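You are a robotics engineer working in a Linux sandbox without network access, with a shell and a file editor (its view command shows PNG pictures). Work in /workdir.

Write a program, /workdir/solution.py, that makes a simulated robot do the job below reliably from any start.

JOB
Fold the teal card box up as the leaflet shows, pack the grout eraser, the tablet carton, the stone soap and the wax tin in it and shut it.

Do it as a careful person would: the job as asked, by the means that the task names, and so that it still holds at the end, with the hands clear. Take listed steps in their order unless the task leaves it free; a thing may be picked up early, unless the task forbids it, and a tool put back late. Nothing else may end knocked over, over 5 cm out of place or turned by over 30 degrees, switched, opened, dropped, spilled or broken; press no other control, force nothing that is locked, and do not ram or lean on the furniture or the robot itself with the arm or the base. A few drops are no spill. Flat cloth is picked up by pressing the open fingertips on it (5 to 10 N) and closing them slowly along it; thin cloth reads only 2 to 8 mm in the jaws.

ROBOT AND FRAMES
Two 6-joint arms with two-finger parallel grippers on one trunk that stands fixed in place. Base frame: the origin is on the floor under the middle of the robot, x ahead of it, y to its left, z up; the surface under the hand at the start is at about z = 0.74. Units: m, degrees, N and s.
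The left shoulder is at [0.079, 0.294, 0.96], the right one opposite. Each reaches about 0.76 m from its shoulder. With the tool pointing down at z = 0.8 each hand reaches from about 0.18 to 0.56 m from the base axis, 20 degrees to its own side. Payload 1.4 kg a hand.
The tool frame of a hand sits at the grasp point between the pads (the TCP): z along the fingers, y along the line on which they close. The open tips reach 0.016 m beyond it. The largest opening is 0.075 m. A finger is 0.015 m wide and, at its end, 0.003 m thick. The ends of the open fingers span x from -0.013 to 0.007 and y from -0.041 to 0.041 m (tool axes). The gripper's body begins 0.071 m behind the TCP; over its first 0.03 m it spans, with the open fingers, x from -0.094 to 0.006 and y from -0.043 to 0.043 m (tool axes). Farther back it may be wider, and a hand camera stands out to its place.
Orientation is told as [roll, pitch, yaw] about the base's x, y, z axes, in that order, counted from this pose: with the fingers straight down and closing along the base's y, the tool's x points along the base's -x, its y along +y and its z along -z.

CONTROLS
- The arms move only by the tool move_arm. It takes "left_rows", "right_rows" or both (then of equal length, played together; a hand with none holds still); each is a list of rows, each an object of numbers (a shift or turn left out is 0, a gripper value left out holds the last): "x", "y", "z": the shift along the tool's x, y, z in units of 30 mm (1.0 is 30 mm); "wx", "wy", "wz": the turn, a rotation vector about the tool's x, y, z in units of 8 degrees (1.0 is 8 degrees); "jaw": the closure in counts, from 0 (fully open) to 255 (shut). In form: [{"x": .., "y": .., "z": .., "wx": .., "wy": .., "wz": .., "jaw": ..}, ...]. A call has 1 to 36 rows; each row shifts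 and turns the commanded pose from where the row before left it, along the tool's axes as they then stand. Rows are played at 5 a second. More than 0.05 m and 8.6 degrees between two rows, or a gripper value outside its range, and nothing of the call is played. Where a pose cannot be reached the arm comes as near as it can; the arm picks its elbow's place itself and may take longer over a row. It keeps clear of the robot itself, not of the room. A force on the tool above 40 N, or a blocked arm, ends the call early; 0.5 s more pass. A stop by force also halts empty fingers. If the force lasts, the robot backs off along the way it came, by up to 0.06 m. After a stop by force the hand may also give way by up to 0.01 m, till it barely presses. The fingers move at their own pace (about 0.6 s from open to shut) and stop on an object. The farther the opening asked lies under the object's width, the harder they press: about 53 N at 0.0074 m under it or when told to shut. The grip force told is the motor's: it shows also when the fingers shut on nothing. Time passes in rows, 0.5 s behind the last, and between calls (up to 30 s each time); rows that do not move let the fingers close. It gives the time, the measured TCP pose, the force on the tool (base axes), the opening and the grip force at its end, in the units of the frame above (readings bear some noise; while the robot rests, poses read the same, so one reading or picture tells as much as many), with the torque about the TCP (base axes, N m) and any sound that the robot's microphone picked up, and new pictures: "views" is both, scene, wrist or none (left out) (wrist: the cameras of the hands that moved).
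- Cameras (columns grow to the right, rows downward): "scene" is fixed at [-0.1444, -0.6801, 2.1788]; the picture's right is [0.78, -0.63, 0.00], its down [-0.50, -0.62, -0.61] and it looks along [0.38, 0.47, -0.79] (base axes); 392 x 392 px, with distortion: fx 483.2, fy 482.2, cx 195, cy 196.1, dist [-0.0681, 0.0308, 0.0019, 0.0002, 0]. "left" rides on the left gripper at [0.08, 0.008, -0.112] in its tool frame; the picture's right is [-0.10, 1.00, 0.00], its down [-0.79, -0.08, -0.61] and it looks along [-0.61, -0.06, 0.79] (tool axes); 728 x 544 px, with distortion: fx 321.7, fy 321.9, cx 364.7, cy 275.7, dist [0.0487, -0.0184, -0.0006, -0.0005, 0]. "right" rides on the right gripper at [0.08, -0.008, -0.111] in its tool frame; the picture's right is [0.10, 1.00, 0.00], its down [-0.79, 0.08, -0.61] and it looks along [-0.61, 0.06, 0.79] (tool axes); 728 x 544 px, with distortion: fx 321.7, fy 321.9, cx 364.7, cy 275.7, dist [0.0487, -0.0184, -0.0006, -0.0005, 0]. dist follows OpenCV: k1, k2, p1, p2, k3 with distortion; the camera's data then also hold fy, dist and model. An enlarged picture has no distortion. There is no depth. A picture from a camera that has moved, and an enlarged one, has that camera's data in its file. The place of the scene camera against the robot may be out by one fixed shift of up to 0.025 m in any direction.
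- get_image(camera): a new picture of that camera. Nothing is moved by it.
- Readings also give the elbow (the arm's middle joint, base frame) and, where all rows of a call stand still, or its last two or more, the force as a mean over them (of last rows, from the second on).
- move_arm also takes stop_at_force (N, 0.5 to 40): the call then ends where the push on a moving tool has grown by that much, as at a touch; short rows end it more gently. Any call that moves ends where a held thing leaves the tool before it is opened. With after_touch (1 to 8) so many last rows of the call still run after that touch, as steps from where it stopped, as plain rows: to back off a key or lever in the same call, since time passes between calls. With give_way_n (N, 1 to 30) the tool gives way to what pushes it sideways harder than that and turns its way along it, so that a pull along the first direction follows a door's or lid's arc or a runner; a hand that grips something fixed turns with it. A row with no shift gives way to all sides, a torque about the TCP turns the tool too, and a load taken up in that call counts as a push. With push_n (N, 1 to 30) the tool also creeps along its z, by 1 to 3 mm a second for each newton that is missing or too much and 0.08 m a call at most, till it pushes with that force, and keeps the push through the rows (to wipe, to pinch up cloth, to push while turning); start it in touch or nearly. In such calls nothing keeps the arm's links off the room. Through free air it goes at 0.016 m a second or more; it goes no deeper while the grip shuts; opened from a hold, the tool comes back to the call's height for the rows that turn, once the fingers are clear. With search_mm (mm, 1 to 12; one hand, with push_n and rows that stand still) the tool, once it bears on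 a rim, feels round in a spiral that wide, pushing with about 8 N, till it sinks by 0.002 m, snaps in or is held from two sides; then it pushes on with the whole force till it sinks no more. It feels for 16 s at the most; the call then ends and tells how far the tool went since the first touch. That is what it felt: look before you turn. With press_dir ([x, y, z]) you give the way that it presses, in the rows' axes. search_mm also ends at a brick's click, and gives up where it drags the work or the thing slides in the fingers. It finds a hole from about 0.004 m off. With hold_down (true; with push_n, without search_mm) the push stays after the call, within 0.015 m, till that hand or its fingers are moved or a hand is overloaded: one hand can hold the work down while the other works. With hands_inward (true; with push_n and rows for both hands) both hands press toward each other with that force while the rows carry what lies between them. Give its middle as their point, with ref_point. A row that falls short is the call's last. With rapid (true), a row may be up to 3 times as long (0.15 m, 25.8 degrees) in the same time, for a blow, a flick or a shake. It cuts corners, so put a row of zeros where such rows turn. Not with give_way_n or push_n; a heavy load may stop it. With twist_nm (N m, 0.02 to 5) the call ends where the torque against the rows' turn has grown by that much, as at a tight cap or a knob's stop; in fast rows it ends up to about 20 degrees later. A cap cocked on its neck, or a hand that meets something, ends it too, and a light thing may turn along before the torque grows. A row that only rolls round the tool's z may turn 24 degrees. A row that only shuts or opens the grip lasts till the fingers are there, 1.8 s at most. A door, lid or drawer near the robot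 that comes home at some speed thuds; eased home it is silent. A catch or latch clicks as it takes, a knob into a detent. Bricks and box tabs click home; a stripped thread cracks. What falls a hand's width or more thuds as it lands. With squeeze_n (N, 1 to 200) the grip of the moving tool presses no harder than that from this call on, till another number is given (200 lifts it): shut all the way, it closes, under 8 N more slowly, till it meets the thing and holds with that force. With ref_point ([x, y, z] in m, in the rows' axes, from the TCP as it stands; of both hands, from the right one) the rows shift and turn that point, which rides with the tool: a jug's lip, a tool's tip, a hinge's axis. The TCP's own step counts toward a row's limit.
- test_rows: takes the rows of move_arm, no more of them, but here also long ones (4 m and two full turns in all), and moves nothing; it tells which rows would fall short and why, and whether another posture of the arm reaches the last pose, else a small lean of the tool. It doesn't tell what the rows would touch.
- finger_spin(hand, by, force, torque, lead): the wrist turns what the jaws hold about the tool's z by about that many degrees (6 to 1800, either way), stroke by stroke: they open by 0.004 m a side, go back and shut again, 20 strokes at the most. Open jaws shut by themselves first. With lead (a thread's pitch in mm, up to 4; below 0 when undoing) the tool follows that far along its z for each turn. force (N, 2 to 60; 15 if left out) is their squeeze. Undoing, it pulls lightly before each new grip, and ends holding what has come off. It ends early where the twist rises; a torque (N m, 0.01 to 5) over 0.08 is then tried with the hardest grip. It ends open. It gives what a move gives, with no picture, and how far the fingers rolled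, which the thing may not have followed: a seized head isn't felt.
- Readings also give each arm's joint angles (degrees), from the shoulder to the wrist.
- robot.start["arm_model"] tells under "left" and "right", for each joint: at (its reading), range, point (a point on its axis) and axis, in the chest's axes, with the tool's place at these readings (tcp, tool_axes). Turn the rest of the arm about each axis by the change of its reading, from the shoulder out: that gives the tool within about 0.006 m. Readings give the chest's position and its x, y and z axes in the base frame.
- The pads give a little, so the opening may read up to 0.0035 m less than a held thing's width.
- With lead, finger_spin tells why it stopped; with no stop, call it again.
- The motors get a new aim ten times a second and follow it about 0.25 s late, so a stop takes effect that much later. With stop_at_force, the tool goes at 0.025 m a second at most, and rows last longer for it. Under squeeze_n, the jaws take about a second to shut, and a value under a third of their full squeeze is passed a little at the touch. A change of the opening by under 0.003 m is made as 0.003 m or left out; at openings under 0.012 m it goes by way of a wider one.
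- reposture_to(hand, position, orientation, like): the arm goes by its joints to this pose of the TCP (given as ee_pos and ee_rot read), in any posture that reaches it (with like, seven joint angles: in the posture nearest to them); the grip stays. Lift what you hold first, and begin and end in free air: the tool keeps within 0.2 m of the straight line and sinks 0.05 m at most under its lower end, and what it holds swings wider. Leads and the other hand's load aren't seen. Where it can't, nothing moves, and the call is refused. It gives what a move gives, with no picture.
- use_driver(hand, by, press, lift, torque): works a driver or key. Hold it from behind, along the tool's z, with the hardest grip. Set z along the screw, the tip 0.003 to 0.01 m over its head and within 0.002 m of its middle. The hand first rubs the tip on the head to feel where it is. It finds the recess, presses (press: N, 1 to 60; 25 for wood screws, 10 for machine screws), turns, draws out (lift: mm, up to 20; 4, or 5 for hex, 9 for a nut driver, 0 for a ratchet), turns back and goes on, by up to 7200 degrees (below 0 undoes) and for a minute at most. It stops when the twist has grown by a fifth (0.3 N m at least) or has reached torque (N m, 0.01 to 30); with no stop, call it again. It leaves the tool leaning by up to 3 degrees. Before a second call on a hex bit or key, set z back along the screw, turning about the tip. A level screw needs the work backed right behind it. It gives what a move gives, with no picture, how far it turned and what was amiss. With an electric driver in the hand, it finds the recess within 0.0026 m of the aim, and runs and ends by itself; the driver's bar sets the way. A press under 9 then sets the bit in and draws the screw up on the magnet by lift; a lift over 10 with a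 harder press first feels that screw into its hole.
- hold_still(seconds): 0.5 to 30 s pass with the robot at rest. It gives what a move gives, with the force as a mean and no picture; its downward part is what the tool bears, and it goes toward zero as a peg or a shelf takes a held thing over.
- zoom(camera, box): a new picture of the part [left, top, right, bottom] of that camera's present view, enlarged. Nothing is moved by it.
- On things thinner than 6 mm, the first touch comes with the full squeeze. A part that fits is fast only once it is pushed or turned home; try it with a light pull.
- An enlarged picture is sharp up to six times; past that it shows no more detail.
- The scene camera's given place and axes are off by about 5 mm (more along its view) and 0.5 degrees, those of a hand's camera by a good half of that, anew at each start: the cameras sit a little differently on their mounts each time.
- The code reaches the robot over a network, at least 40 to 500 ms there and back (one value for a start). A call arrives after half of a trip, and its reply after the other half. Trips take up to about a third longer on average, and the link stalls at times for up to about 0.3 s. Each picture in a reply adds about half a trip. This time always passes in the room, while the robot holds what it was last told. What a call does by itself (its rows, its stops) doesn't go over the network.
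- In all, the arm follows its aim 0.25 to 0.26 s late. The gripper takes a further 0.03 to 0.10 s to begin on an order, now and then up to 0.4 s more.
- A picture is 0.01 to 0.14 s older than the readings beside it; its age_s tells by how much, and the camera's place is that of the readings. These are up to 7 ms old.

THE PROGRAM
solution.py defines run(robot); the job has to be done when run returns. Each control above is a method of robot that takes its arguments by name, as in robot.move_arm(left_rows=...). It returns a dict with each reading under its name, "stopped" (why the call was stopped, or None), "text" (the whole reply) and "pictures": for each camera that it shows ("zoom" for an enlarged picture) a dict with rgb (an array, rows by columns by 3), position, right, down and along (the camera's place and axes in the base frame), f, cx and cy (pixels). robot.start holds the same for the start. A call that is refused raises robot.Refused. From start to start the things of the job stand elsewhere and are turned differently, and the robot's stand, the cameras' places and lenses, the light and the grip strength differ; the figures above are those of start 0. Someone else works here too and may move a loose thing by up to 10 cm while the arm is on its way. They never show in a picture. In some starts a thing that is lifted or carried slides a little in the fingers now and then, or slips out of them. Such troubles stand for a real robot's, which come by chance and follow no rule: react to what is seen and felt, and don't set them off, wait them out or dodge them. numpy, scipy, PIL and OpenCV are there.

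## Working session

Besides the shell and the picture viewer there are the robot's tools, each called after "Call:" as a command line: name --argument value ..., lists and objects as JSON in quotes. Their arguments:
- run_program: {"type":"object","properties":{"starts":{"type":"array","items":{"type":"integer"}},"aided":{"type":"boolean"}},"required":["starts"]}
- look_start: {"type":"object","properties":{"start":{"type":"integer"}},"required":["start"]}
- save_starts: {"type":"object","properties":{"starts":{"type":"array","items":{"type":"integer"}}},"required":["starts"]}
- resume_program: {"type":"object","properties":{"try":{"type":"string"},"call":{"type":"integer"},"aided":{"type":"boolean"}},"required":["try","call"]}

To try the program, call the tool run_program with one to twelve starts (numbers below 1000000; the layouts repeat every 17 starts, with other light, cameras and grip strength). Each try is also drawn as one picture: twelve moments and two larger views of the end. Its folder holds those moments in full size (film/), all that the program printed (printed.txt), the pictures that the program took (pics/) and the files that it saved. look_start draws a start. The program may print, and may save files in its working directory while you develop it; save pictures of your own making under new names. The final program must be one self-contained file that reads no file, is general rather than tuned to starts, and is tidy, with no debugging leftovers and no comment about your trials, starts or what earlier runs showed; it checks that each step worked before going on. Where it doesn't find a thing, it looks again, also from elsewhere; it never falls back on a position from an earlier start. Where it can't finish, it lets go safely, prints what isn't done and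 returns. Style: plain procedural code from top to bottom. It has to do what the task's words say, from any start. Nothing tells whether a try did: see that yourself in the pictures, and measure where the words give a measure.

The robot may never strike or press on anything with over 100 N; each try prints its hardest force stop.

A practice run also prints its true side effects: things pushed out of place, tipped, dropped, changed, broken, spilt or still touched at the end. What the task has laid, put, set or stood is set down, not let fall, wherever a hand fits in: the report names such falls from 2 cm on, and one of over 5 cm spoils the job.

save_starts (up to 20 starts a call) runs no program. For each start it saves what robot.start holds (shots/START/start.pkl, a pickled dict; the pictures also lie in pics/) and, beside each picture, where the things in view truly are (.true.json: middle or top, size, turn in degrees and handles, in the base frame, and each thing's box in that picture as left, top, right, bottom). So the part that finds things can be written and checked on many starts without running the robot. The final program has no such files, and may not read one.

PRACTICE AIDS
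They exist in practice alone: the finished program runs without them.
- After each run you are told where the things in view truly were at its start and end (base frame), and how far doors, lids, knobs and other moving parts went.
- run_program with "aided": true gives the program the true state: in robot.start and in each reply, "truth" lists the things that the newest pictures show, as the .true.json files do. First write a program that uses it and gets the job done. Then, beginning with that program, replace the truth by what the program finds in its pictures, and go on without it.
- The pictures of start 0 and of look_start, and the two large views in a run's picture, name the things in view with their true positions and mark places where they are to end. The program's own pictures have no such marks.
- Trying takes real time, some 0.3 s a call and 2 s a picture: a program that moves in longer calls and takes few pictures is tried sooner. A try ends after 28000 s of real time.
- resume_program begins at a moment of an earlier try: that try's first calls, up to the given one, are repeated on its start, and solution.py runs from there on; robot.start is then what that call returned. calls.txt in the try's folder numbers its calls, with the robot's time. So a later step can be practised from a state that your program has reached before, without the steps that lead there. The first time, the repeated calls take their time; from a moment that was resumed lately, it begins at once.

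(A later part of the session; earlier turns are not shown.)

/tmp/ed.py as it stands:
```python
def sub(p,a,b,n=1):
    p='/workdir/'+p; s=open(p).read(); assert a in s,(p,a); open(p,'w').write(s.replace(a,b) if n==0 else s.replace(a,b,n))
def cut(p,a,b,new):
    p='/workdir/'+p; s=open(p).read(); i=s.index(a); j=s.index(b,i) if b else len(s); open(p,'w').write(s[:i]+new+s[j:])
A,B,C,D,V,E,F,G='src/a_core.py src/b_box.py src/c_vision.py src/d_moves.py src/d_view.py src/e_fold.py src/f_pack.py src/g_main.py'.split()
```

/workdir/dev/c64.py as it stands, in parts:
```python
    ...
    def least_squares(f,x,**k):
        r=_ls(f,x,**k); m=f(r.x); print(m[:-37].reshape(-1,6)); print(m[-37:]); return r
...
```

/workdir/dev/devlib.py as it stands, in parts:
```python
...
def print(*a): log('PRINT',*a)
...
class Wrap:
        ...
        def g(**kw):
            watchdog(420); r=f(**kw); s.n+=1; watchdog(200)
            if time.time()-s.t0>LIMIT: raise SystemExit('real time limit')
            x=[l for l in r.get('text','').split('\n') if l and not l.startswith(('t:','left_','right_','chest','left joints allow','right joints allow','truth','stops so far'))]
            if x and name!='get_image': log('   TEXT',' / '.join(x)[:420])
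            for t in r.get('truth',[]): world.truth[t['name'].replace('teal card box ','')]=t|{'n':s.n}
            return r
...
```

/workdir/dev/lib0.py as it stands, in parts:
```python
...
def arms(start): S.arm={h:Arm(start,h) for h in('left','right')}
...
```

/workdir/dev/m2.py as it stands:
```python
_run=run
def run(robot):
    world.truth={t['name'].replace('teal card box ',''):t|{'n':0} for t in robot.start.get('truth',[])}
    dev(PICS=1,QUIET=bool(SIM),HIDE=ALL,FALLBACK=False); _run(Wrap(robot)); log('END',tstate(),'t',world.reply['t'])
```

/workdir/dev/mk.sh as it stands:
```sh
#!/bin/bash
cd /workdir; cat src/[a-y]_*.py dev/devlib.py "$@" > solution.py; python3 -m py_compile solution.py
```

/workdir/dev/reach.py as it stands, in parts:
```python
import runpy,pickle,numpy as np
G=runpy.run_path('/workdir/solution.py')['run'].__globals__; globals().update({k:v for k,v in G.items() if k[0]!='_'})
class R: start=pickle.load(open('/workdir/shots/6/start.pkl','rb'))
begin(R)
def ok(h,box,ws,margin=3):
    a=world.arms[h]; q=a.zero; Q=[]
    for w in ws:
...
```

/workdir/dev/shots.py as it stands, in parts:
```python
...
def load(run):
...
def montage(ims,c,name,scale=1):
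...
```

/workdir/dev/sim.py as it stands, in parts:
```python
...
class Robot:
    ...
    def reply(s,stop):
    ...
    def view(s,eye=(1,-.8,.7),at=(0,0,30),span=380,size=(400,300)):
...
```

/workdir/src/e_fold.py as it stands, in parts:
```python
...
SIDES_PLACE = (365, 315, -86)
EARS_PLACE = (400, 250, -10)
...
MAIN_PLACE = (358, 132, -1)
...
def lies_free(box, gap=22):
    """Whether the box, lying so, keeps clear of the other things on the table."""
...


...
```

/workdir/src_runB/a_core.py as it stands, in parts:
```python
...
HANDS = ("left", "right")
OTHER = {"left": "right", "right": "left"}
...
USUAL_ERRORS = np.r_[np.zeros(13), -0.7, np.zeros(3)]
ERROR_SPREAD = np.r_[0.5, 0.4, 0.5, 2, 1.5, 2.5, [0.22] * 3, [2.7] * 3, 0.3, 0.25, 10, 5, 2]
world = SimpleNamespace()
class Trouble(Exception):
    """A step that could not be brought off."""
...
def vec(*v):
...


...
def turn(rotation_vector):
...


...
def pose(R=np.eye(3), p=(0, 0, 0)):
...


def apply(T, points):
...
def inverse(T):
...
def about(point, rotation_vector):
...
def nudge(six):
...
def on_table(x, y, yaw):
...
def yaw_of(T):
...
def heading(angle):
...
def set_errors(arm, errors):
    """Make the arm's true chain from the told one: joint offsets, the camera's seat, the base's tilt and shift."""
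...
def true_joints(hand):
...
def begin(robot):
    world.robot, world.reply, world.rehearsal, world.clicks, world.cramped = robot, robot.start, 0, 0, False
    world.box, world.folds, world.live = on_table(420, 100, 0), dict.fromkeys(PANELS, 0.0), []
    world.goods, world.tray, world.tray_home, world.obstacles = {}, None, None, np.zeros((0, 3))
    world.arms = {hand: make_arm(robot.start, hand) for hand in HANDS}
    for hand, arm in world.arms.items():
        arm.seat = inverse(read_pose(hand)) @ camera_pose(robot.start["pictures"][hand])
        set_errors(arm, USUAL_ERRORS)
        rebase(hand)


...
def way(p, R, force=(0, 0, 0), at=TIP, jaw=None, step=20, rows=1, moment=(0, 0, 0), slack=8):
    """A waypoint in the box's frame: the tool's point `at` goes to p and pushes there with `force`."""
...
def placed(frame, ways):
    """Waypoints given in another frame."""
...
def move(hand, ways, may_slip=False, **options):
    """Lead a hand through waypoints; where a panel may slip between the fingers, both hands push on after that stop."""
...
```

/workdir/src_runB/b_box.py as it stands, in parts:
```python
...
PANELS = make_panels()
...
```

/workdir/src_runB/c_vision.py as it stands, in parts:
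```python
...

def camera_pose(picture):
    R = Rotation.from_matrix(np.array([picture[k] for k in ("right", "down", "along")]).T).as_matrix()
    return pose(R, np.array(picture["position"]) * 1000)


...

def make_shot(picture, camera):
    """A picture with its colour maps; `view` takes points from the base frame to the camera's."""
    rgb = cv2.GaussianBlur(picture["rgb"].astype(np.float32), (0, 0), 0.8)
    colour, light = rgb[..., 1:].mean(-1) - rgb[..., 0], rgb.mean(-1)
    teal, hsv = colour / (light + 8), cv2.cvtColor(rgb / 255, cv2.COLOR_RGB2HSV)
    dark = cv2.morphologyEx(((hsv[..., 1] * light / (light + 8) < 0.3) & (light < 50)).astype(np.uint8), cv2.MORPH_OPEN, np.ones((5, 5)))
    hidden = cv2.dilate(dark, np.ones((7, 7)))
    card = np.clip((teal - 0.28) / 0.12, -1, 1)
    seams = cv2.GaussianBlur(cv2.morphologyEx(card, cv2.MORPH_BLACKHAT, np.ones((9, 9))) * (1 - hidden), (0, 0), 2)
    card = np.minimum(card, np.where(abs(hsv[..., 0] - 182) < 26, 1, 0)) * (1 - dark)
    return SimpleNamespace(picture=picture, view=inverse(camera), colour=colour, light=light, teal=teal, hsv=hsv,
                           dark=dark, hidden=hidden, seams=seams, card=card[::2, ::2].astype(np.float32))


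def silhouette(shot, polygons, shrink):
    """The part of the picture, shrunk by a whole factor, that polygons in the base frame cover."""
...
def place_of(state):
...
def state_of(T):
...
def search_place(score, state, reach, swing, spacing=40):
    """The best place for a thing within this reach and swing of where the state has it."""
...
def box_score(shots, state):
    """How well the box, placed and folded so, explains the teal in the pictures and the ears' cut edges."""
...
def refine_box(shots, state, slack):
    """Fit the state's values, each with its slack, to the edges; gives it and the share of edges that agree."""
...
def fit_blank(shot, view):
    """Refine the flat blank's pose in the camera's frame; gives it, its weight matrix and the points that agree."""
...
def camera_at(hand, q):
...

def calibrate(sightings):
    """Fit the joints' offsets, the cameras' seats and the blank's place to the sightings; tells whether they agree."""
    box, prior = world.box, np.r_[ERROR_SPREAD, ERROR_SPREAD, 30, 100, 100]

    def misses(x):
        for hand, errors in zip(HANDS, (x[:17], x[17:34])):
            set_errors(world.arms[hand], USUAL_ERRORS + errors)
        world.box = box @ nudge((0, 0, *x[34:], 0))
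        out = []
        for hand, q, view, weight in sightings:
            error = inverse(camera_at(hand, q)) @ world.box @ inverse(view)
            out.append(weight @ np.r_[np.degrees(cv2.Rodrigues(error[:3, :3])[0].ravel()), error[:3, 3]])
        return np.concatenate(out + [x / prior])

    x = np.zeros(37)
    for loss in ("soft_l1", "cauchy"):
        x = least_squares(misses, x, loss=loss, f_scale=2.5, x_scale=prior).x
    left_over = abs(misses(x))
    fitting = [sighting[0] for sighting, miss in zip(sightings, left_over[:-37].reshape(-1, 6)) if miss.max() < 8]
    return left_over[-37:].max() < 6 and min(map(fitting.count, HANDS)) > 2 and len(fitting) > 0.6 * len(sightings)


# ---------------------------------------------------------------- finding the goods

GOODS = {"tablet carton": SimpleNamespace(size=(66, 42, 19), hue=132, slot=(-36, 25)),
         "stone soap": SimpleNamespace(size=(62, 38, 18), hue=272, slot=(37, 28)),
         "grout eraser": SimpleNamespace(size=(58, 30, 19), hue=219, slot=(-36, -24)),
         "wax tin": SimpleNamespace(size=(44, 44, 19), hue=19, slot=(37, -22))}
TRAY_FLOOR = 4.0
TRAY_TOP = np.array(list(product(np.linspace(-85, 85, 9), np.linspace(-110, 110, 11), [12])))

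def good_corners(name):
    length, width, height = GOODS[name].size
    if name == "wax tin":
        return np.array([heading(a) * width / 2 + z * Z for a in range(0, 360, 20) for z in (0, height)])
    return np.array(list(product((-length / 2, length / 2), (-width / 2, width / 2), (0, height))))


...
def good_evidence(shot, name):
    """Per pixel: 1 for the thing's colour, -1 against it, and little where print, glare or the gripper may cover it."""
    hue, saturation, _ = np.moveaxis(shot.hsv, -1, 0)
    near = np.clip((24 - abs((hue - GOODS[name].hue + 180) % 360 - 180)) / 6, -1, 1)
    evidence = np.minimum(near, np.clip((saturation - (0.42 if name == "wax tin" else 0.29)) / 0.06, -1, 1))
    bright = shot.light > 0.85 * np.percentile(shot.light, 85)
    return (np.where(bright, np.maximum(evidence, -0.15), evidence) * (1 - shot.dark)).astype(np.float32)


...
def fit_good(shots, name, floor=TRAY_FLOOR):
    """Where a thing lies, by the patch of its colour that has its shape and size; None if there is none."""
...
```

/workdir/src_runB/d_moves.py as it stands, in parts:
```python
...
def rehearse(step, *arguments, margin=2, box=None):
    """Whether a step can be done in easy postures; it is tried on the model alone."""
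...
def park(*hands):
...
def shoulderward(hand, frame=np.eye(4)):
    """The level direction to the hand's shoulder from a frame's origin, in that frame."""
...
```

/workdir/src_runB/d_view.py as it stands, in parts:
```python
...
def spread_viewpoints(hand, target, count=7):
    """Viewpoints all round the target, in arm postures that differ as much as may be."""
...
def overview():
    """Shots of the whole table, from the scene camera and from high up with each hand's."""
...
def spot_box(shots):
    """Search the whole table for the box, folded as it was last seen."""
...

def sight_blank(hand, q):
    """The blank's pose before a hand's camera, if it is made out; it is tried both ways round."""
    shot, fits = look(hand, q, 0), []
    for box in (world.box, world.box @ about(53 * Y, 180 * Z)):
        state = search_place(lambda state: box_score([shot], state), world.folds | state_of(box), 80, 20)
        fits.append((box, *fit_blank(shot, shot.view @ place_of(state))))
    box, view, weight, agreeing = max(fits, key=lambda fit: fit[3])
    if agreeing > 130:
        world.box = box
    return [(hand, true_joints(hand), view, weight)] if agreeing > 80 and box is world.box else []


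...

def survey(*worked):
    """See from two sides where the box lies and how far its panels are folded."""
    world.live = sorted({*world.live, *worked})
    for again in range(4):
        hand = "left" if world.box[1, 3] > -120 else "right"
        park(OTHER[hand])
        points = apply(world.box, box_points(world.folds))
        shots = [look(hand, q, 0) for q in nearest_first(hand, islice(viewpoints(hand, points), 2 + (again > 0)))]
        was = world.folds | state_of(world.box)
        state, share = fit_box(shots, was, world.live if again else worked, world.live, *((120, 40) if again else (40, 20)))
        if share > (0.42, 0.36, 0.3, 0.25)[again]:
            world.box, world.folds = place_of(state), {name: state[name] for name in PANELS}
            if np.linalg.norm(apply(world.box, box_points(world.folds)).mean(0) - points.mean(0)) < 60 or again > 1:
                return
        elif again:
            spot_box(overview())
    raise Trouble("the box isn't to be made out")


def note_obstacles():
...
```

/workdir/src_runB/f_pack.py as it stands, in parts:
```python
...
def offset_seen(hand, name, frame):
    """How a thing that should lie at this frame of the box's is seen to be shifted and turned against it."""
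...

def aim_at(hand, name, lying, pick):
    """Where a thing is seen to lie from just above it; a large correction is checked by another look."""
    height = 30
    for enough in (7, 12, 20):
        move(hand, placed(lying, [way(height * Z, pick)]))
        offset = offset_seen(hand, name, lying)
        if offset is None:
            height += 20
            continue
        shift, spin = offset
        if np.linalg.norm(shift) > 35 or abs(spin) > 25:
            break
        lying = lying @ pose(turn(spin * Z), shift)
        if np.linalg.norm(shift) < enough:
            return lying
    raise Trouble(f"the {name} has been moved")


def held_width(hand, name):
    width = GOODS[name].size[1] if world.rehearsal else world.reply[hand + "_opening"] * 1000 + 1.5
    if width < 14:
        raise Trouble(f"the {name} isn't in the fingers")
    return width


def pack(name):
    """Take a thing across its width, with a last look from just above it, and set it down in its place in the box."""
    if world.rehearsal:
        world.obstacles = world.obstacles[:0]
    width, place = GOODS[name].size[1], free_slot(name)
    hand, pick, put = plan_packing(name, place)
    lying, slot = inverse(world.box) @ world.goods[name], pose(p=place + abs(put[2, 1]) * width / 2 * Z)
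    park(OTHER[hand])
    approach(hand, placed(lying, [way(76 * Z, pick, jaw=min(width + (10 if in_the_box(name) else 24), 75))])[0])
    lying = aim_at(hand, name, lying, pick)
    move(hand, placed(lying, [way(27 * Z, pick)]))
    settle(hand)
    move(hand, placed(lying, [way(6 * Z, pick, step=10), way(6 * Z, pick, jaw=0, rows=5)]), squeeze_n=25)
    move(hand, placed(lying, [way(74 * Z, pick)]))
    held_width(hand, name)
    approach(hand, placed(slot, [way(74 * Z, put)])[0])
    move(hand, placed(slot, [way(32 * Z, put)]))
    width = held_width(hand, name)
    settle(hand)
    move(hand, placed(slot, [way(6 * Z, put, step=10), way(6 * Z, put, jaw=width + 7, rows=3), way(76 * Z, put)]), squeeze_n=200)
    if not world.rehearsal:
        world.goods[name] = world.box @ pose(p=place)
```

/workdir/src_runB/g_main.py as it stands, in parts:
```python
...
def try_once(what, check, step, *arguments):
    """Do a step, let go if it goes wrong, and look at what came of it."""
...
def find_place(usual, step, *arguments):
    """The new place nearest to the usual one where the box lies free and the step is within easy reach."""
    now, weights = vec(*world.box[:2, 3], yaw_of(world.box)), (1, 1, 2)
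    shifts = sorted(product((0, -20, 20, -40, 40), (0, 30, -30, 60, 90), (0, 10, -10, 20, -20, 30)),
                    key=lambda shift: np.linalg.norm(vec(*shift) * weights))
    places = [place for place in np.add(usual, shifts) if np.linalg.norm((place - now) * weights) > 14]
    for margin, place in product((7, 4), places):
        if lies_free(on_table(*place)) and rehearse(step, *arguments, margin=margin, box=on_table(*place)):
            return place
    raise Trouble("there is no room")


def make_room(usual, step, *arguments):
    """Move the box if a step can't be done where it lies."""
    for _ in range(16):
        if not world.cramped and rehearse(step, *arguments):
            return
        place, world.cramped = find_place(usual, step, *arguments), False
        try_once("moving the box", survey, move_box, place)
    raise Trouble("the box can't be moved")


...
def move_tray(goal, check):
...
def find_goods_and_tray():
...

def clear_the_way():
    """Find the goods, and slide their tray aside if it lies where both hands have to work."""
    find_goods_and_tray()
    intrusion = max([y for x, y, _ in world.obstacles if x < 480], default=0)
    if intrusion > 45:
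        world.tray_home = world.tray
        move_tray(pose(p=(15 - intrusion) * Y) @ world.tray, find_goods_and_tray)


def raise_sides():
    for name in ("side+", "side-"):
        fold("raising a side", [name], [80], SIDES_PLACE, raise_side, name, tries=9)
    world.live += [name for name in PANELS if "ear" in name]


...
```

```bash
cd /workdir; cat > /tmp/e5.py <<'E'
exec(open('/tmp/ed.py').read())
cut(C,'def make_shot(','    hidden = cv2.dilate','''def make_shot(picture, camera):
    """A picture with its colour maps; `view` takes points from the base frame to the camera's."""
    rgb = cv2.GaussianBlur(picture["rgb"].astype(np.float32), (0, 0), 0.8)
    black = rgb[GRIPPER_PATCH].mean((0, 1)) if rgb.shape[0] > 500 else GRIPPER_COLOUR
    rgb *= np.clip(GRIPPER_COLOUR / GRIPPER_COLOUR.mean() * black.mean() / (black + 0.01), 0.75, 1.33).astype(np.float32)
    colour, light = rgb[..., 1:].mean(-1) - rgb[..., 0], rgb.mean(-1)
    teal, hsv = colour / (light + 8), cv2.cvtColor(rgb / 255, cv2.COLOR_RGB2HSV)
    dark = (hsv[..., 1] * light / (light + 8) < 0.3) & (light < max(50, 1.5 * black.mean()))
    dark = cv2.morphologyEx(dark.astype(np.uint8), cv2.MORPH_OPEN, np.ones((5, 5)))
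''')
sub(C,'''def camera_pose(picture):''','''# A hand's camera always sees its own gripper here, which tells the picture's colour cast.
GRIPPER_PATCH = np.s_[440:530, 290:440]
GRIPPER_COLOUR = vec(30.3, 30.5, 29.2)


def camera_pose(picture):''')
E
python3 /tmp/e5.py
cat > dev/c65.py <<'E'
import sys; exec(open('dev/shots.py').read()); import glob
exec(''.join(open(f).read() for f in sorted(glob.glob(sys.argv[1]+'/[a-y]_*.py'))))
np.set_printoptions(precision=1,suppress=True,linewidth=200)
H={n:[] for n in GOODS}
for d in sorted(glob.glob('runs/049_*')+glob.glob('runs/051_*')):
    S=load(d[5:]); out=[]; L=[s for s in S if s['tag']=='hover'][:7]
    for s in L+[s for s in S if s['tag']=='tray'][:1]:
        shot=make_shot(s['picture']|{'rgb':cv2.imread(s['file'])[...,::-1].copy()},s['camera'])
        T={n:s['gauge']@pose(turn(t['yaw']*Z),np.array(t['centre'])*1000) for n,t in s['truth'].items() if n in GOODS}
        names=[min(T,key=lambda n:np.linalg.norm((T[n]-s['tool'])[:3,3]))] if s['tag']=='hover' else list(T)
        for n in names:
            f=fit_good([shot],n)
            out.append('NONE' if f is None else f"{np.linalg.norm((f-T[n])[:2,3]):.0f}/{0 if 'tin' in n else abs((yaw_of(f)-yaw_of(T[n])+90)%180-90):.0f}")
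            if s['tag']=='hover':
                m=silhouette(shot,[apply(T[n],[(-15,-13,9),(15,-13,9),(15,13,9),(-15,13,9)])],1)>0
                m&=shot.hsv[...,1]>0.35
                if m.any(): H[n].append(np.median(shot.hsv[...,0][m]))
    print(d[5:],' '.join(out))
for n in H: print(n,np.percentile(H[n],[0,10,50,90,100]))
E
(timeout 280 python3 dev/c65.py src_runB > /tmp/old.txt &  timeout 280 python3 dev/c65.py src > /tmp/new.txt; wait); paste <(cut -c1-70 /tmp/old.txt | awk '{printf "%-72s\n",$0}') <(cut -c12-90 /tmp/new.txt)
```

```text
049_start51 1/0 1/1 1/0 1/1 4/0 1/1 1/4 1/1 NONE                        	 1/0 1/1 1/0 1/1 4/0 1/1 1/4 1/1 NONE
049_start52 1/0 1/1 4/0 2/0 2/0 1/1 1/1 2/0                             	 1/0 1/1 4/0 2/0 2/0 1/1 0/1 2/0
049_start54 NONE NONE NONE NONE                                         	 NONE NONE NONE NONE
049_start56 2/2 2/0 1/3 1/0                                             	 1/2 1/2 1/0 1/0
049_start57 4/0 3/3 2/0 4/0 1/0 NONE 4/5 2/0                            	 4/0 3/3 2/0 4/0 4/0 NONE 4/5 3/0
049_start59 2/0 5/2 4/0 2/0                                             	 2/0 5/0 4/0 2/0
049_start60 3/1 3/2 3/1 9/0 10/0 3/1 4/1 5/1 3/0                        	 3/1 3/2 3/1 8/0 10/0 3/1 4/1 5/1 4/0
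049_start61                                                             	 
049_start63 2/1 2/1 4/0 2/1 9/0 9/0 4/0 NONE NONE 9/0                   	 1/1 1/1 3/0 2/1 10/0 9/0 3/1 3/1 NONE 9/0
049_start64 2/0 2/0 3/1 5/0 NONE 3/0 3/5 3/0                            	 3/1 4/1 3/0 2/0 NONE 3/0 4/0 5/0
049_start66 0/0 3/2 1/0 1/0 1/0 NONE 1/2 4/0                            	 0/0 3/2 1/1 1/0 1/0 NONE 2/2 1/0
049_start71 2/0 1/1 2/0 1/0 NONE NONE NONE NONE                         	 2/2 2/0 2/0 1/0 NONE NONE NONE NONE
051_start101 NONE 3/2 4/2 NONE                                          	1 NONE 3/2 3/2 NONE
051_start54 5/2 3/3 5/0 8/0 NONE NONE NONE NONE                         	 5/1 3/3 5/0 8/0 NONE NONE NONE NONE
051_start56 2/0 3/2 2/0 5/0 1/1 1/0 1/3 2/0                             	 3/0 3/2 2/0 4/0 1/2 1/1 1/0 2/0
051_start59 3/0 2/0 2/1 7/0 2/0 5/0 4/3 7/0                             	 3/0 2/1 3/2 7/0 2/0 5/2 4/3 3/0
051_start61 8/0 6/1 7/1 5/0                                             	 8/0 6/0 7/0 5/0
051_start87 2/0 4/0 3/0 2/0 3/2 2/0 2/1 3/0                             	 2/1 4/1 2/0 2/0 2/1 2/0 2/0 3/0
051_start89 2/1 2/0 2/1 2/0 3/3 NONE NONE 4/0                           	 2/1 3/1 2/1 2/0 3/1 NONE 2/1 5/0
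051_start91 5/0 NONE NONE NONE NONE NONE NONE 5/0 NONE NONE 2/0         	 5/1 1/0 5/1 4/1 3/1 3/1 4/1 2/0 NONE 2/0 4/0
051_start92 4/1 4/4 0/0 2/0 4/1 4/1 3/0 5/0                             	 3/1 4/5 0/0 2/0 4/0 5/1 3/1 5/0
051_start95 3/3 3/0 5/1 NONE NONE NONE NONE 4/1 2/1 3/1 7/0             	 NONE 4/0 6/1 39/0 NONE NONE NONE 4/1 2/1 5/1 7/0
051_start96 2/1 5/0 4/0 8/0 5/0 5/1 5/0 6/0                             	 2/0 5/0 4/0 8/0 4/1 5/0 5/0 5/0
051_start99 2/0 2/0 2/0 4/0 2/0 2/0 1/0 0/2 5/0                         	 2/0 2/0 2/0 3/0 2/0 1/0 1/0 0/2 3/0
tablet carton [125.1 130.  136.6 143.1 148.8]                           	on [130.8 131.3 136.6 137.8 139. ]
stone soap [258.5 261.1 272.7 306.5 307.4]                              	[262.5 264.4 269.5 272.2 273.8]
grout eraser [210.9 212.4 213.3 214.8 216.3]                            	r [211.6 212.2 212.7 213.4 214.4]
wax tin [17.9 20.8 22.7 25.2 25.6]                                      	.8 20.4 22.  25.6 26.7]
```

```bash
cd /workdir; cat > /tmp/v4.py <<'E'
exec(open('dev/shots.py').read()); import glob
exec(''.join(open(f).read() for f in sorted(glob.glob('src/[a-y]_*.py'))))
np.set_printoptions(precision=2,suppress=True,linewidth=200)
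ims=[]
for run,tag,i,n in (('051_start95','hover',0,'tablet carton'),('051_start91','tray',0,'grout eraser'),('051_start101','tray',0,'wax tin'),('049_start60','hover',3,'wax tin')):
    s=[s for s in load(run) if s['tag']==tag][i]; rgb=cv2.imread(s['file'])
    shot=make_shot(s['picture']|{'rgb':rgb[...,::-1].copy()},s['camera'])
    ev=np.max([good_evidence(shot,n) for n in GOODS],0)
    ims+=[rgb[:380],np.dstack([((ev+1)*127).astype(np.uint8)]*3)[:380]]
montage(ims,4,'/tmp/m.png',0.55)
E
python3 /tmp/v4.py
```

```text
(no output)
```

View /tmp/m.png

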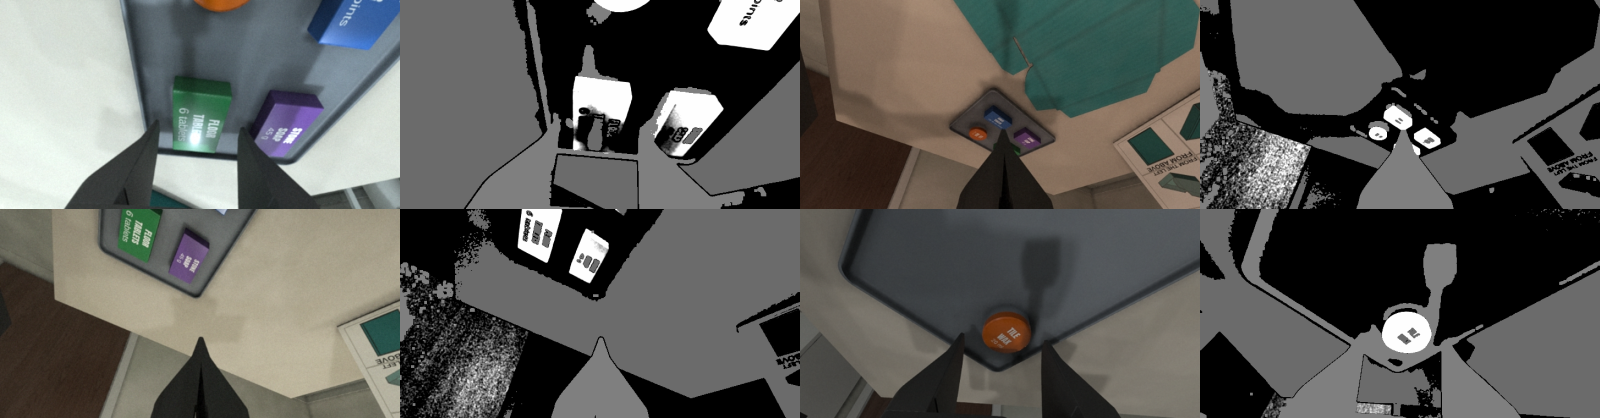

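```bash
cd /workdir; cat > /tmp/e6.py <<'E'
exec(open('/tmp/ed.py').read())
cut(C,'GOODS = {','TRAY_FLOOR','''GOODS = {"tablet carton": SimpleNamespace(size=(66, 42, 19), hue=135, saturation=0.17, slot=(-36, 25)),
         "stone soap": SimpleNamespace(size=(62, 38, 18), hue=270, saturation=0.22, slot=(37, 28)),
         "grout eraser": SimpleNamespace(size=(58, 30, 19), hue=217, saturation=0.3, slot=(-36, -24)),
         "wax tin": SimpleNamespace(size=(44, 44, 19), hue=20, saturation=0.42, slot=(37, -22))}
''')
sub(C,'''(saturation - (0.42 if name == "wax tin" else 0.29)) / 0.06''','''(saturation - GOODS[name].saturation) / 0.06''')
sub(C,'''def good_corners(name):
    length, width, height = GOODS[name].size
    if name == "wax tin":
        return np.array([heading(a) * width / 2 + z * Z for a in range(0, 360, 20) for z in (0, height)])''','''def good_corners(name):
    """The corners of a thing's coloured part, which for the tin is its lid."""
    length, width, height = GOODS[name].size
    if name == "wax tin":
        return np.array([heading(a) * width / 2 + z * Z for a in range(0, 360, 20) for z in (11, height)])''')
E
python3 /tmp/e6.py; timeout 280 python3 dev/c65.py src > /tmp/new.txt &
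cat > dev/c66.py <<'E'
import sys,time; exec(open('dev/shots.py').read()); import glob
exec(''.join(open(f).read() for f in sorted(glob.glob('src/[a-y]_*.py'))))
np.set_printoptions(precision=1,suppress=True,linewidth=200)
n=sys.argv[1]; S=load('051_start'+n); start=pickle.load(open(f'shots/{n}/start.pkl','rb'))
begin(SimpleNamespace(start=start))
def mk(s): return make_shot(s['picture']|{'rgb':cv2.imread(s['file'])[...,::-1].copy()},camera_at(s['hand'],s['q']))
def tb(s): b=s['truth']['teal card box']; return on_table(b['centre'][0]*1000,b['centre'][1]*1000,b['yaw'])
def test(tag):
    out=[]
    for ns in ((117,119),(208,210),(232,234),(283,285)):
        ss=[s for s in S if s['n'] in ns]; F=dict.fromkeys(PANELS,0.)|{k:float(v) for k,v in [s for s in S if s['n']>ns[1]+8 and s['tag']=='survey'][0]['was'][1].items()} if ns[0]<280 else dict.fromkeys(PANELS,90.)|{'back':36,'lid':0,'flap':0,'wing+':0,'wing-':0}
        st=F|state_of(G@tb(ss[0])); st,sh=refine_box([mk(s) for s in ss],st,dict.fromkeys(('x','y','yaw'),10)|{'back':3,'lid':3})
        out.append(f"{(place_of(st)-G@tb(ss[0]))[:2,3]} {sh:.2f}")
    print(tag,(G@tb(S[0])-tb(S[0]))[:2,3],*out)
world.box=tb(S[0]); si=[]; C=[s for s in S if s['tag']=='cal']; shots=[]
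for s in C:
    look=lambda *a: mk(s); true_joints=lambda h:s['q']
    r=sight_blank(s['hand'],None); si+=r; print(s['hand'],np.degrees(s['q']),r and (camera_at(s['hand'],s['q'])@r[0][2])[:3,3])
print(calibrate(si)); G=world.box@inverse(tb(S[0])); test('plain')
for rep in range(2):
  si=[]
  for s in C:
    shot=mk(s); v,w,a=fit_blank(shot,shot.view@world.box); print(a,(inverse(shot.view)@v-world.box)[:3,3],end='; ')
    if a>80: si.append((s['hand'],s['q'],v,w))
  print(calibrate(si)); G=world.box@inverse(tb(S[0])); test('refit')
E
timeout 250 python3 dev/c66.py 61; wait; cat /tmp/new.txt | cut -c1-80
```

```text
right [ 52.9  47.3  65.2  45.1 106.6  30.1] [508.2 177.4 751.7]
right [46.1 40.4 78.4 34.6 95.4  5.7] [508.8 177.2 754.7]
right [ 38.5  41.2  76.9  34.5  82.  -18.8] [510.3 175.2 753.2]
right [ 32.4  51.2  58.2  48.8  71.1 -42.9] [511.6 175.1 751.5]
right [ 37.8  73.1  27.9  54.7  73.2 -37.6] []
right [45.1 63.6 48.3 41.9 94.9  4.9] [488.4 156.6 719.2]
right [ 48.6  71.4  32.   52.9 105.1  26.2] [506.4 177.2 748.4]
left [  5.4  36.   75.6  58.3  80.  -53.7] [520.6 159.2 744.3]
left [ 26.7  50.5  52.2  73.9 111.  -94.6] [515.4 152.4 738. ]
left [   8.9   67.6   34.3   81.    75.6 -110.9] [520.5 156.8 742.9]
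left [ 12.1  12.7 119.9  19.9  88.7  -6.9] [518.1 158.9 750.4]
left [ 33.8  39.4  78.   57.5 117.6  73. ] [510.2 155.9 739.6]
left [ 18.6  64.4  41.5  75.6 104.5  79. ] [512.9 160.7 740.4]
left [ 0.2 56.4 61.9 61.3 68.4 99.7] [512.1 162.9 742. ]
True
plain [-10.5   1.2] [0.3 4.4] 0.46 [-2.5  4.9] 0.16 [-2.5  3.7] 0.18 [-2.2  4.7] 0.29
380 [ 0.9 -1.3  0. ]; 368 [ 0.4 -0.1  1.1]; 384 [ 0.2 -0.6 -0.2]; 395 [0.1 0.5 0.2]; 52 [ 0.5 46.8 -5.6]; 43 [23.4 -1.7 -2.4]; 264 [-0.7  1.1 -0.8]; 418 [-0.7  0.5 -0.6]; 278 [-0.8  1.2 -0.4]; 224 [3.3 0.1 1.9]; 342 [ 0.7 -0.5  1. ]; 329 [-1.2 -0.4 -0.1]; 254 [0.6 0.3 0.5]; 277 [-0.3 -0.  -0.1]; True
refit [-11.    1.2] [0.5 4.3] 0.45 [-2.7  5.1] 0.17 [-0.5  2.8] 0.18 [-3.   3.4] 0.27
380 [ 0.7 -1.1  0. ]; 371 [0.2 0.  1.1]; 384 [ 0.  -0.5 -0.2]; 395 [-0.1  0.5  0.1]; 46 [ 0.7 44.9 -4.1]; 33 [13.3 -2.1 -1.3]; 264 [-1.   1.5 -0.9]; 418 [-0.7  0.5 -0.6]; 279 [-0.8  1.2 -0.4]; 224 [3.3 0.1 1.9]; 342 [ 0.7 -0.5  1. ]; 329 [-1.2 -0.4 -0.1]; 251 [0.6 0.3 0.5]; 277 [-0.3  0.  -0.1]; True
refit [-11.    1.2] [0.5 4.3] 0.45 [-1.2  6. ] 0.13 [-1.1  2.8] 0.17 [-4.2  3.4] 0.31
049_start51 2/0 0/1 1/1 1/0 0/0 1/1 2/1 1/1 NONE
049_start52 2/1 0/1 4/0 2/0 2/0 0/1 0/1 2/0
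049_start54 NONE NONE NONE NONE
049_start56 2/1 0/0 1/0 1/0
049_start57 3/0 2/0 2/0 4/0 2/3 4/0 4/4 3/0
049_start59 2/0 4/0 4/0 2/0
049_start60 3/1 2/1 3/1 3/0 4/0 3/1 3/1 4/1 4/0
049_start61 
049_start63 1/1 2/1 2/0 2/1 1/0 2/0 3/1 3/1 NONE 3/0
049_start64 3/1 5/1 3/1 2/0 NONE 3/1 2/0 4/0
049_start66 1/0 2/1 1/1 1/0 1/0 1/0 1/1 1/0
049_start71 3/2 2/2 2/0 1/0 NONE NONE NONE NONE
051_start101 NONE 3/1 3/1 NONE
051_start54 5/1 3/3 5/0 8/0 NONE NONE NONE NONE
051_start56 2/0 3/1 2/0 3/0 1/2 1/1 1/0 2/0
051_start59 3/1 3/0 3/2 2/0 2/0 4/1 3/1 3/0
051_start61 8/0 6/0 7/0 6/0
051_start87 2/1 4/2 3/0 2/0 3/0 2/1 2/1 3/0
051_start89 3/1 3/0 2/1 3/0 4/2 NONE 2/2 4/0
051_start91 5/1 2/0 4/0 4/1 3/1 4/1 5/1 2/0 NONE 2/0 4/0
051_start92 3/1 3/5 0/0 2/0 4/1 4/0 3/1 5/0
051_start95 3/2 3/1 6/1 NONE NONE NONE NONE 5/1 2/1 5/1 3/0
051_start96 3/1 4/0 4/0 5/0 4/1 5/0 5/0 5/0
051_start99 2/0 3/0 2/0 3/0 3/0 1/2 1/0 0/0 1/0
tablet carton [130.8 131.3 136.6 137.8 139. ]
stone soap [262.5 264.4 269.5 272.2 273.8]
grout eraser [211.6 212.2 212.7 213.4 214.4]
wax tin [19.8 20.4 22.  25.6 26.7]
```

```bash
cd /workdir; cat > /tmp/e7.py <<'E'
exec(open('/tmp/ed.py').read())
cut(C,'def calibrate(','# ---------------------------------------------------------------- finding the goods','''def calibrate(studies):
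    """Fit the joints' offsets, the cameras' seats and the blank's places to the sightings; tells whether they agree."""
    prior = np.r_[ERROR_SPREAD, ERROR_SPREAD, (30, 100, 100) * len(studies)]

    def misses(x):
        for hand, errors in zip(HANDS, (x[:17], x[17:34])):
            set_errors(world.arms[hand], USUAL_ERRORS + errors)
        out = [x / prior]
        for (box, sightings), shift in zip(studies, x[34:].reshape(-1, 3)):
            world.box = box @ nudge((0, 0, *shift, 0))
            for hand, q, view, weight in sightings:
                error = inverse(camera_at(hand, q)) @ world.box @ inverse(view)
                out.append(weight @ np.r_[np.degrees(cv2.Rodrigues(error[:3, :3])[0].ravel()), error[:3, 3]])
        return np.concatenate(out)

    x = np.zeros(len(prior))
    for loss in ("soft_l1", "cauchy"):
        x = least_squares(misses, x, loss=loss, f_scale=2.5, x_scale=prior).x
    strain, left_over = np.split(abs(misses(x)), [len(prior)])
    hands = [sighting[0] for _, sightings in studies for sighting in sightings]
    fitting = [hand for hand, miss in zip(hands, left_over.reshape(-1, 6)) if miss.max() < 8]
    return strain.max() < 6 and min(map(fitting.count, HANDS)) > 2 and len(fitting) > 0.6 * len(hands)


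''')
cut(V,'def sight_blank(','def survey(','''def sight_blank(hand, q, turns):
    """The blank's pose before a hand's camera, if it is made out; it is tried with each of these turns."""
    shot, fits = look(hand, q, 0), []
    for box in (world.box @ about(53 * Y, angle * Z) for angle in turns):
        state = search_place(lambda state: box_score([shot], state), world.folds | state_of(box), 80, 20)
        fits.append((box, *fit_blank(shot, shot.view @ place_of(state))))
    box, view, weight, agreeing = max(fits, key=lambda fit: fit[3])
    if agreeing < 130:
        return []
    world.box = box
    return [(hand, true_joints(hand), view, weight)]


def study_blank(hands, turns=(0,)):
    """The blank's place and the sightings of it from all round."""
    sightings = []
    for hand in hands:
        park(OTHER[hand])
        for q in spread_viewpoints(hand, apply(world.box, 40 * Y + 70 * (hand == "right") * shoulderward(hand))):
            sightings += sight_blank(hand, q, turns)
    return world.box, sightings


def find_blank():
    """Find the flat blank, and learn from views of it where the hands and their cameras truly are."""
    shots = [make_shot(picture, camera_pose(picture)) for picture in world.reply["pictures"].values()]
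    for _ in range(3):
        spot_box(shots)
        world.studies = [study_blank(("right", "left"), (0, 180))]
        if calibrate(world.studies):
            return
        shots = overview()
    raise Trouble("the blank isn't to be made out")


def study_again():
    """Views of the blank at its new place make what was learnt of the left arm hold in more postures."""
    world.studies.append(study_blank(["left"]))
    calibrate(world.studies)
    survey()


''')
sub(G,'''def raise_sides():
''','''def raise_sides():
    with suppress(Trouble):
        make_room(SIDES_PLACE, raise_side, "side+")
    try_once("studying the blank", survey, study_again)
''')
sub(V,'''    calibrate(world.studies)
    survey()
''','''    calibrate(world.studies)
''')
E
python3 /tmp/e7.py
cat > dev/c67.py <<'E'
import sys,time; exec(open('dev/shots.py').read()); import glob
exec(''.join(open(f).read() for f in sorted(glob.glob('src/[a-y]_*.py'))))
np.set_printoptions(precision=1,suppress=True,linewidth=200)
def mk(s): return make_shot(s['picture']|{'rgb':cv2.imread(s['file'])[...,::-1].copy()},camera_at(s['hand'],s['q']))
def tb(s): b=s['truth']['teal card box']; return on_table(b['centre'][0]*1000,b['centre'][1]*1000,b['yaw'])
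for n in sys.argv[1:]:
  S=load('051_start'+n); cks={int(f.split('ck_n')[1][:-4]):f for f in glob.glob(f'runs/051_start{n}/ck_n*.pkl')}
  vars(world).update(pickle.load(open(cks[min(cks)],'rb'))); world.folds=dict.fromkeys(PANELS,0.)
  for h in HANDS: set_errors(world.arms[h],USUAL_ERRORS)
  groups=[]
  for k in sorted(cks):
    ss=[s for s in S if s['tag']=='survey' and s['n'] in (k,k-2)]; d=pickle.load(open(cks[k],'rb'))
    if len(ss)==2: groups.append((ss,d['folds'],d['live']))
  def test(tag):
    E=[];SH=[]
    for ss,F,live in [g for g in groups if g[1]['side-']>60][::2][:8]:
        st,sh=refine_box([mk(s) for s in ss],F|state_of(tb(ss[-1])@pose()),dict.fromkeys(('x','y','yaw'),10)|{n:3 for n in live}) if 0 else refine_box([mk(s) for s in ss],F|state_of(G@tb(ss[-1])),dict.fromkeys(('x','y','yaw'),10)|{n:3 for n in live})
        E.append((place_of(st)-tb(ss[-1]))[:2,3]); SH.append(sh)
    print(n,tag,'mean',np.mean(E,0),'sd',np.std(E,0),'share',np.round(np.array(SH)*100).astype(int))
  world.box=tb(S[0]); si=[]
  for s in [s for s in S if s['tag']=='cal']:
    look=lambda *a: mk(s); true_joints=lambda h:s['q']; si+=sight_blank(s['hand'],None,(0,))
  st=[(world.box,si)]; ok=calibrate(st); G=world.box@inverse(tb(S[0])); test(f'one {len(si)} {ok}')
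  for ss,F,live in [g for g in groups if not g[2]]:
    world.box=G@tb(ss[-1]); si=[]
    for s in ss: look=lambda *a: mk(s); true_joints=lambda h:s['q']; si+=sight_blank(s['hand'],None,(0,))
    st.append((world.box,si))
  ok=calibrate(st); G=world.box@inverse(tb([g for g in groups if not g[2]][-1][0][-1])); test(f'more {[len(s[1]) for s in st]} {ok}')
E
(timeout 400 python3 dev/c67.py 61 95 54 > /tmp/a.txt 2>&1 &  timeout 400 python3 dev/c67.py 59 101 92 > /tmp/b.txt 2>&1; wait); cat /tmp/a.txt /tmp/b.txt
```

```text
61 one 13 True mean [-13.1   1.4] sd [0.5 1.5] share [43 48 42 38]
61 more [13, 2, 2] True mean [-12.9   1.7] sd [0.9 1.1] share [49 73 52 46]
95 one 14 True mean [-12.3   2.3] sd [1.1 0.9] share [48 68 57 54 52 47 47 44]
95 more [14, 2, 2] True mean [-12.    2.5] sd [0.9 0.9] share [47 76 56 51 63 54 54 49]
54 one 11 True mean [-12.2   2.1] sd [0.9 0.5] share [50 64 75 62 55 58 56 56]
54 more [11, 2, 2, 2, 2] True mean [-12.    2.1] sd [0.9 0.4] share [49 64 79 63 56 56 58 56]
59 one 14 True mean [-6.3  1.9] sd [1.2 0.6] share [51 70 75 63 53 55 42 57]
59 more [14, 2, 2, 2, 2, 2, 2] True mean [-6.4  2. ] sd [1.  0.6] share [52 76 72 58 55 53 44 54]
101 one 14 True mean [-16.8   4.7] sd [0.6 0.3] share [55 59 69 63 67 60]
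101 more [14, 2] True mean [-17.    4.6] sd [0.6 0.3] share [53 56 69 67 72 61]
92 one 14 True mean [5.  1.8] sd [1.  0.6] share [46 68 75 67 53 42 54 49]
92 more [14, 2, 2, 2, 2] True mean [4.8 1.7] sd [0.9 0.6] share [52 68 73 65 57 48 54 53]
```

```bash
cd /workdir; cat > /tmp/e8.py <<'E'
exec(open('/tmp/ed.py').read())
sub(V,'''            return
        shots = overview()
''','''            return
        for arm in world.arms.values():
            set_errors(arm, USUAL_ERRORS)
        shots = overview()
''')
sub(V,"(0.42, 0.36, 0.3, 0.25)[again]","(0.42, 0.34, 0.26, 0.12)[again]")
sub(G,'''    for margin, place in product((7, 4), places):
        if lies_free(on_table(*place)) and rehearse(step, *arguments, margin=margin, box=on_table(*place)):
            return place
    raise Trouble("there is no room")
''','''    for margin, place in product((7, 4), places):
        if lies_free(on_table(*place)) and rehearse(step, *arguments, margin=margin, box=on_table(*place)):
            return place
    return None
''')
sub(G,'''    """Move the box if a step can't be done where it lies."""''','''    """Move the box, and if need be the tray, if a step can't be done where the box lies."""''')
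sub(G,'''        try_once("moving the box", survey, move_box, place)
''','''        if place is not None:
            try_once("moving the box", survey, move_box, place)
        elif intrusion() > -25:
            put_tray_aside(45)
        else:
            raise Trouble("there is no room")
''')
cut(G,'def clear_the_way():','def raise_sides','''def intrusion():
    """How far the tray reaches to the left, into the space where both hands work."""
    return max([y for x, y, _ in world.obstacles if x < 480], default=-100)


def put_tray_aside(by):
    world.tray_home = world.tray if world.tray_home is None else world.tray_home
    move_tray(pose(p=-by * Y) @ world.tray, find_goods_and_tray)


def clear_the_way():
    """Find the goods, and slide their tray aside if it lies where both hands have to work."""
    find_goods_and_tray()
    if intrusion() > 45:
        put_tray_aside(intrusion() - 15)


''')
cut(F,'def aim_at(','def held_width','''def aim_at(hand, name, lying, pick):
    """Where a thing is seen to lie from just above it; a large correction is checked by another look."""
    height = 39
    for enough in (7, 12, 20):
        move(hand, placed(lying, [way(height * Z, pick)]))
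        offset = offset_seen(hand, name, lying)
        if offset is None:
            height += 16
            continue
        shift, spin = offset
        if np.linalg.norm(shift) > 35 or abs(spin) > 25:
            break
        lying = lying @ pose(turn(spin * Z), shift)
        if np.linalg.norm(shift) < enough:
            return lying
    else:
        world.unclear.append(name)
        if world.unclear.count(name) > 1:
            return lying
    raise Trouble(f"the {name} isn't where it was")


''')
sub(F,"way(27 * Z, pick)","way(31 * Z, pick)")
sub(A,'''    world.goods, world.tray, world.tray_home, world.obstacles = {}, None, None, np.zeros((0, 3))
''','''    world.goods, world.unclear, world.obstacles = {}, [], np.zeros((0, 3))
    world.tray, world.tray_home = None, None
''')
E
python3 /tmp/e8.py; dev/mk.sh dev/m2.py
cat > dev/room2.py <<'E'
exec(open('/workdir/dev/reach.py').read())
import builtins,sys,time,os,glob,json; print=builtins.print
S={'side+':88,'side-':88}; FE=S|{'front ear+':88,'front ear-':88}; LK={k:90 for k in FE}|{'front':90,'top':90,'inner':90}; BE=LK|{'back ear+':86,'back ear-':86}; BK=BE|{'back':35,'lid':3,'wing+':92,'wing-':92}
world.reply=world.reply|{'left_opening':0.04}
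for n in sys.argv[1:]:
    T={}
    for f in glob.glob(f'shots/{n}/pics/*.true.json')+glob.glob(f'shots/{n}/*.true.json'):
        d=json.load(open(f)); d=d if isinstance(d,list) else d.get('things',d)
        for t in d: T[t['name']]=t
    t=T['grey goods tray']; out=[]
    for dy in (-6,6):
        world.tray=on_table(t['centre'][0]*1000,t['centre'][1]*1000+dy,t['yaw']); world.box=on_table(400,400,0)
        world.goods={g:pose(turn(T[g]['yaw']*Z),np.array(T[g]['centre'])*1000+(0,dy,-9.5)) for g in GOODS if g in T}; note_obstacles(); r=f'{n} in{intrusion():.0f}'
        if intrusion()<-45 or intrusion()>70: out.append(r); continue
        for F,u,step,args in ((S,EARS_PLACE,fold_ears,('front',)),(FE,EARS_PLACE,start_front,()),(FE|{'front':39,'top':12},MAIN_PLACE,lock_front,()),(LK,MAIN_PLACE,fold_ears,('back',)),(BE,MAIN_PLACE,raise_back,()),(BK|{'flap':60},MAIN_PLACE,pack_and_shut,())):
            world.folds=dict.fromkeys(PANELS,0.)|F; p=find_place(u,step,*args); r+=f' {step.__name__[:6]}{p if p is None else p-u}'
        goal=pose(p=-45*Y)@world.tray
        r+=f" slide{int(rehearse(choose,slide_tray,list(product([goal], ((83, 0), (-83, 0), (0, 108), (0, -108)), (1, -1), (0, 15)))))}"
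        out.append(r)
    print(*out,sep='\n',flush=True)
E
(timeout 500 python3 dev/room2.py 0 1 2 3 4 5 6 7 8 > /tmp/a.txt 2>&1 &  timeout 500 python3 dev/room2.py 9 10 11 12 13 14 15 16 > /tmp/b.txt 2>&1; wait); cat /tmp/a.txt /tmp/b.txt | sed -E 's/\[ +/[/g; s/  +/ /g'
```

```text
0 in22 fold_e[0 30 20] start_[20 0 10] lock_f[0 30 -10] fold_e[0 0 0] raise_[-20 0 0] pack_a[0 0 0] slide1
0 in34 fold_e[0 60 0] start_[0 30 0] lock_f[0 30 -10] fold_e[0 0 0] raise_[-20 0 0] pack_a[0 0 0] slide1
1 in-47
1 in-35 fold_e[0 0 0] start_[0 0 0] lock_f[0 0 0] fold_e[0 0 0] raise_[0 0 0] pack_a[0 0 0] slide1
2 in-44 fold_e[0 0 0] start_[0 0 0] lock_f[0 0 0] fold_e[0 0 0] raise_[0 0 0] pack_a[0 0 0] slide1
2 in-32 fold_e[0 0 10] start_[0 0 0] lock_f[0 0 0] fold_e[0 0 0] raise_[0 0 0] pack_a[0 0 0] slide1
3 in136
3 in148
4 in-14 fold_e[0 30 0] start_[0 0 0] lock_f[0 0 -10] fold_e[0 0 0] raise_[0 0 0] pack_a[0 0 0] slide1
4 in-2 fold_e[0 30 0] start_[0 0 0] lock_f[0 30 -10] fold_e[0 0 0] raise_[0 0 0] pack_a[0 0 0] slide1
5 in-45
5 in-33 fold_e[0 0 0] start_[0 0 0] lock_f[0 0 0] fold_e[0 0 0] raise_[0 0 0] pack_a[0 0 0] slide1
6 in-202
6 in-190
Traceback (most recent call last):
 File "/workdir/dev/room2.py", line 10, in <module>
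 t=T['grey goods tray']; out=[]
 ~^^^^^^^^^^^^^^^^^^^
KeyError: 'grey goods tray'
9 in-98
9 in-86
Traceback (most recent call last):
 File "/workdir/dev/room2.py", line 10, in <module>
 t=T['grey goods tray']; out=[]
 ~^^^^^^^^^^^^^^^^^^^
KeyError: 'grey goods tray'
```

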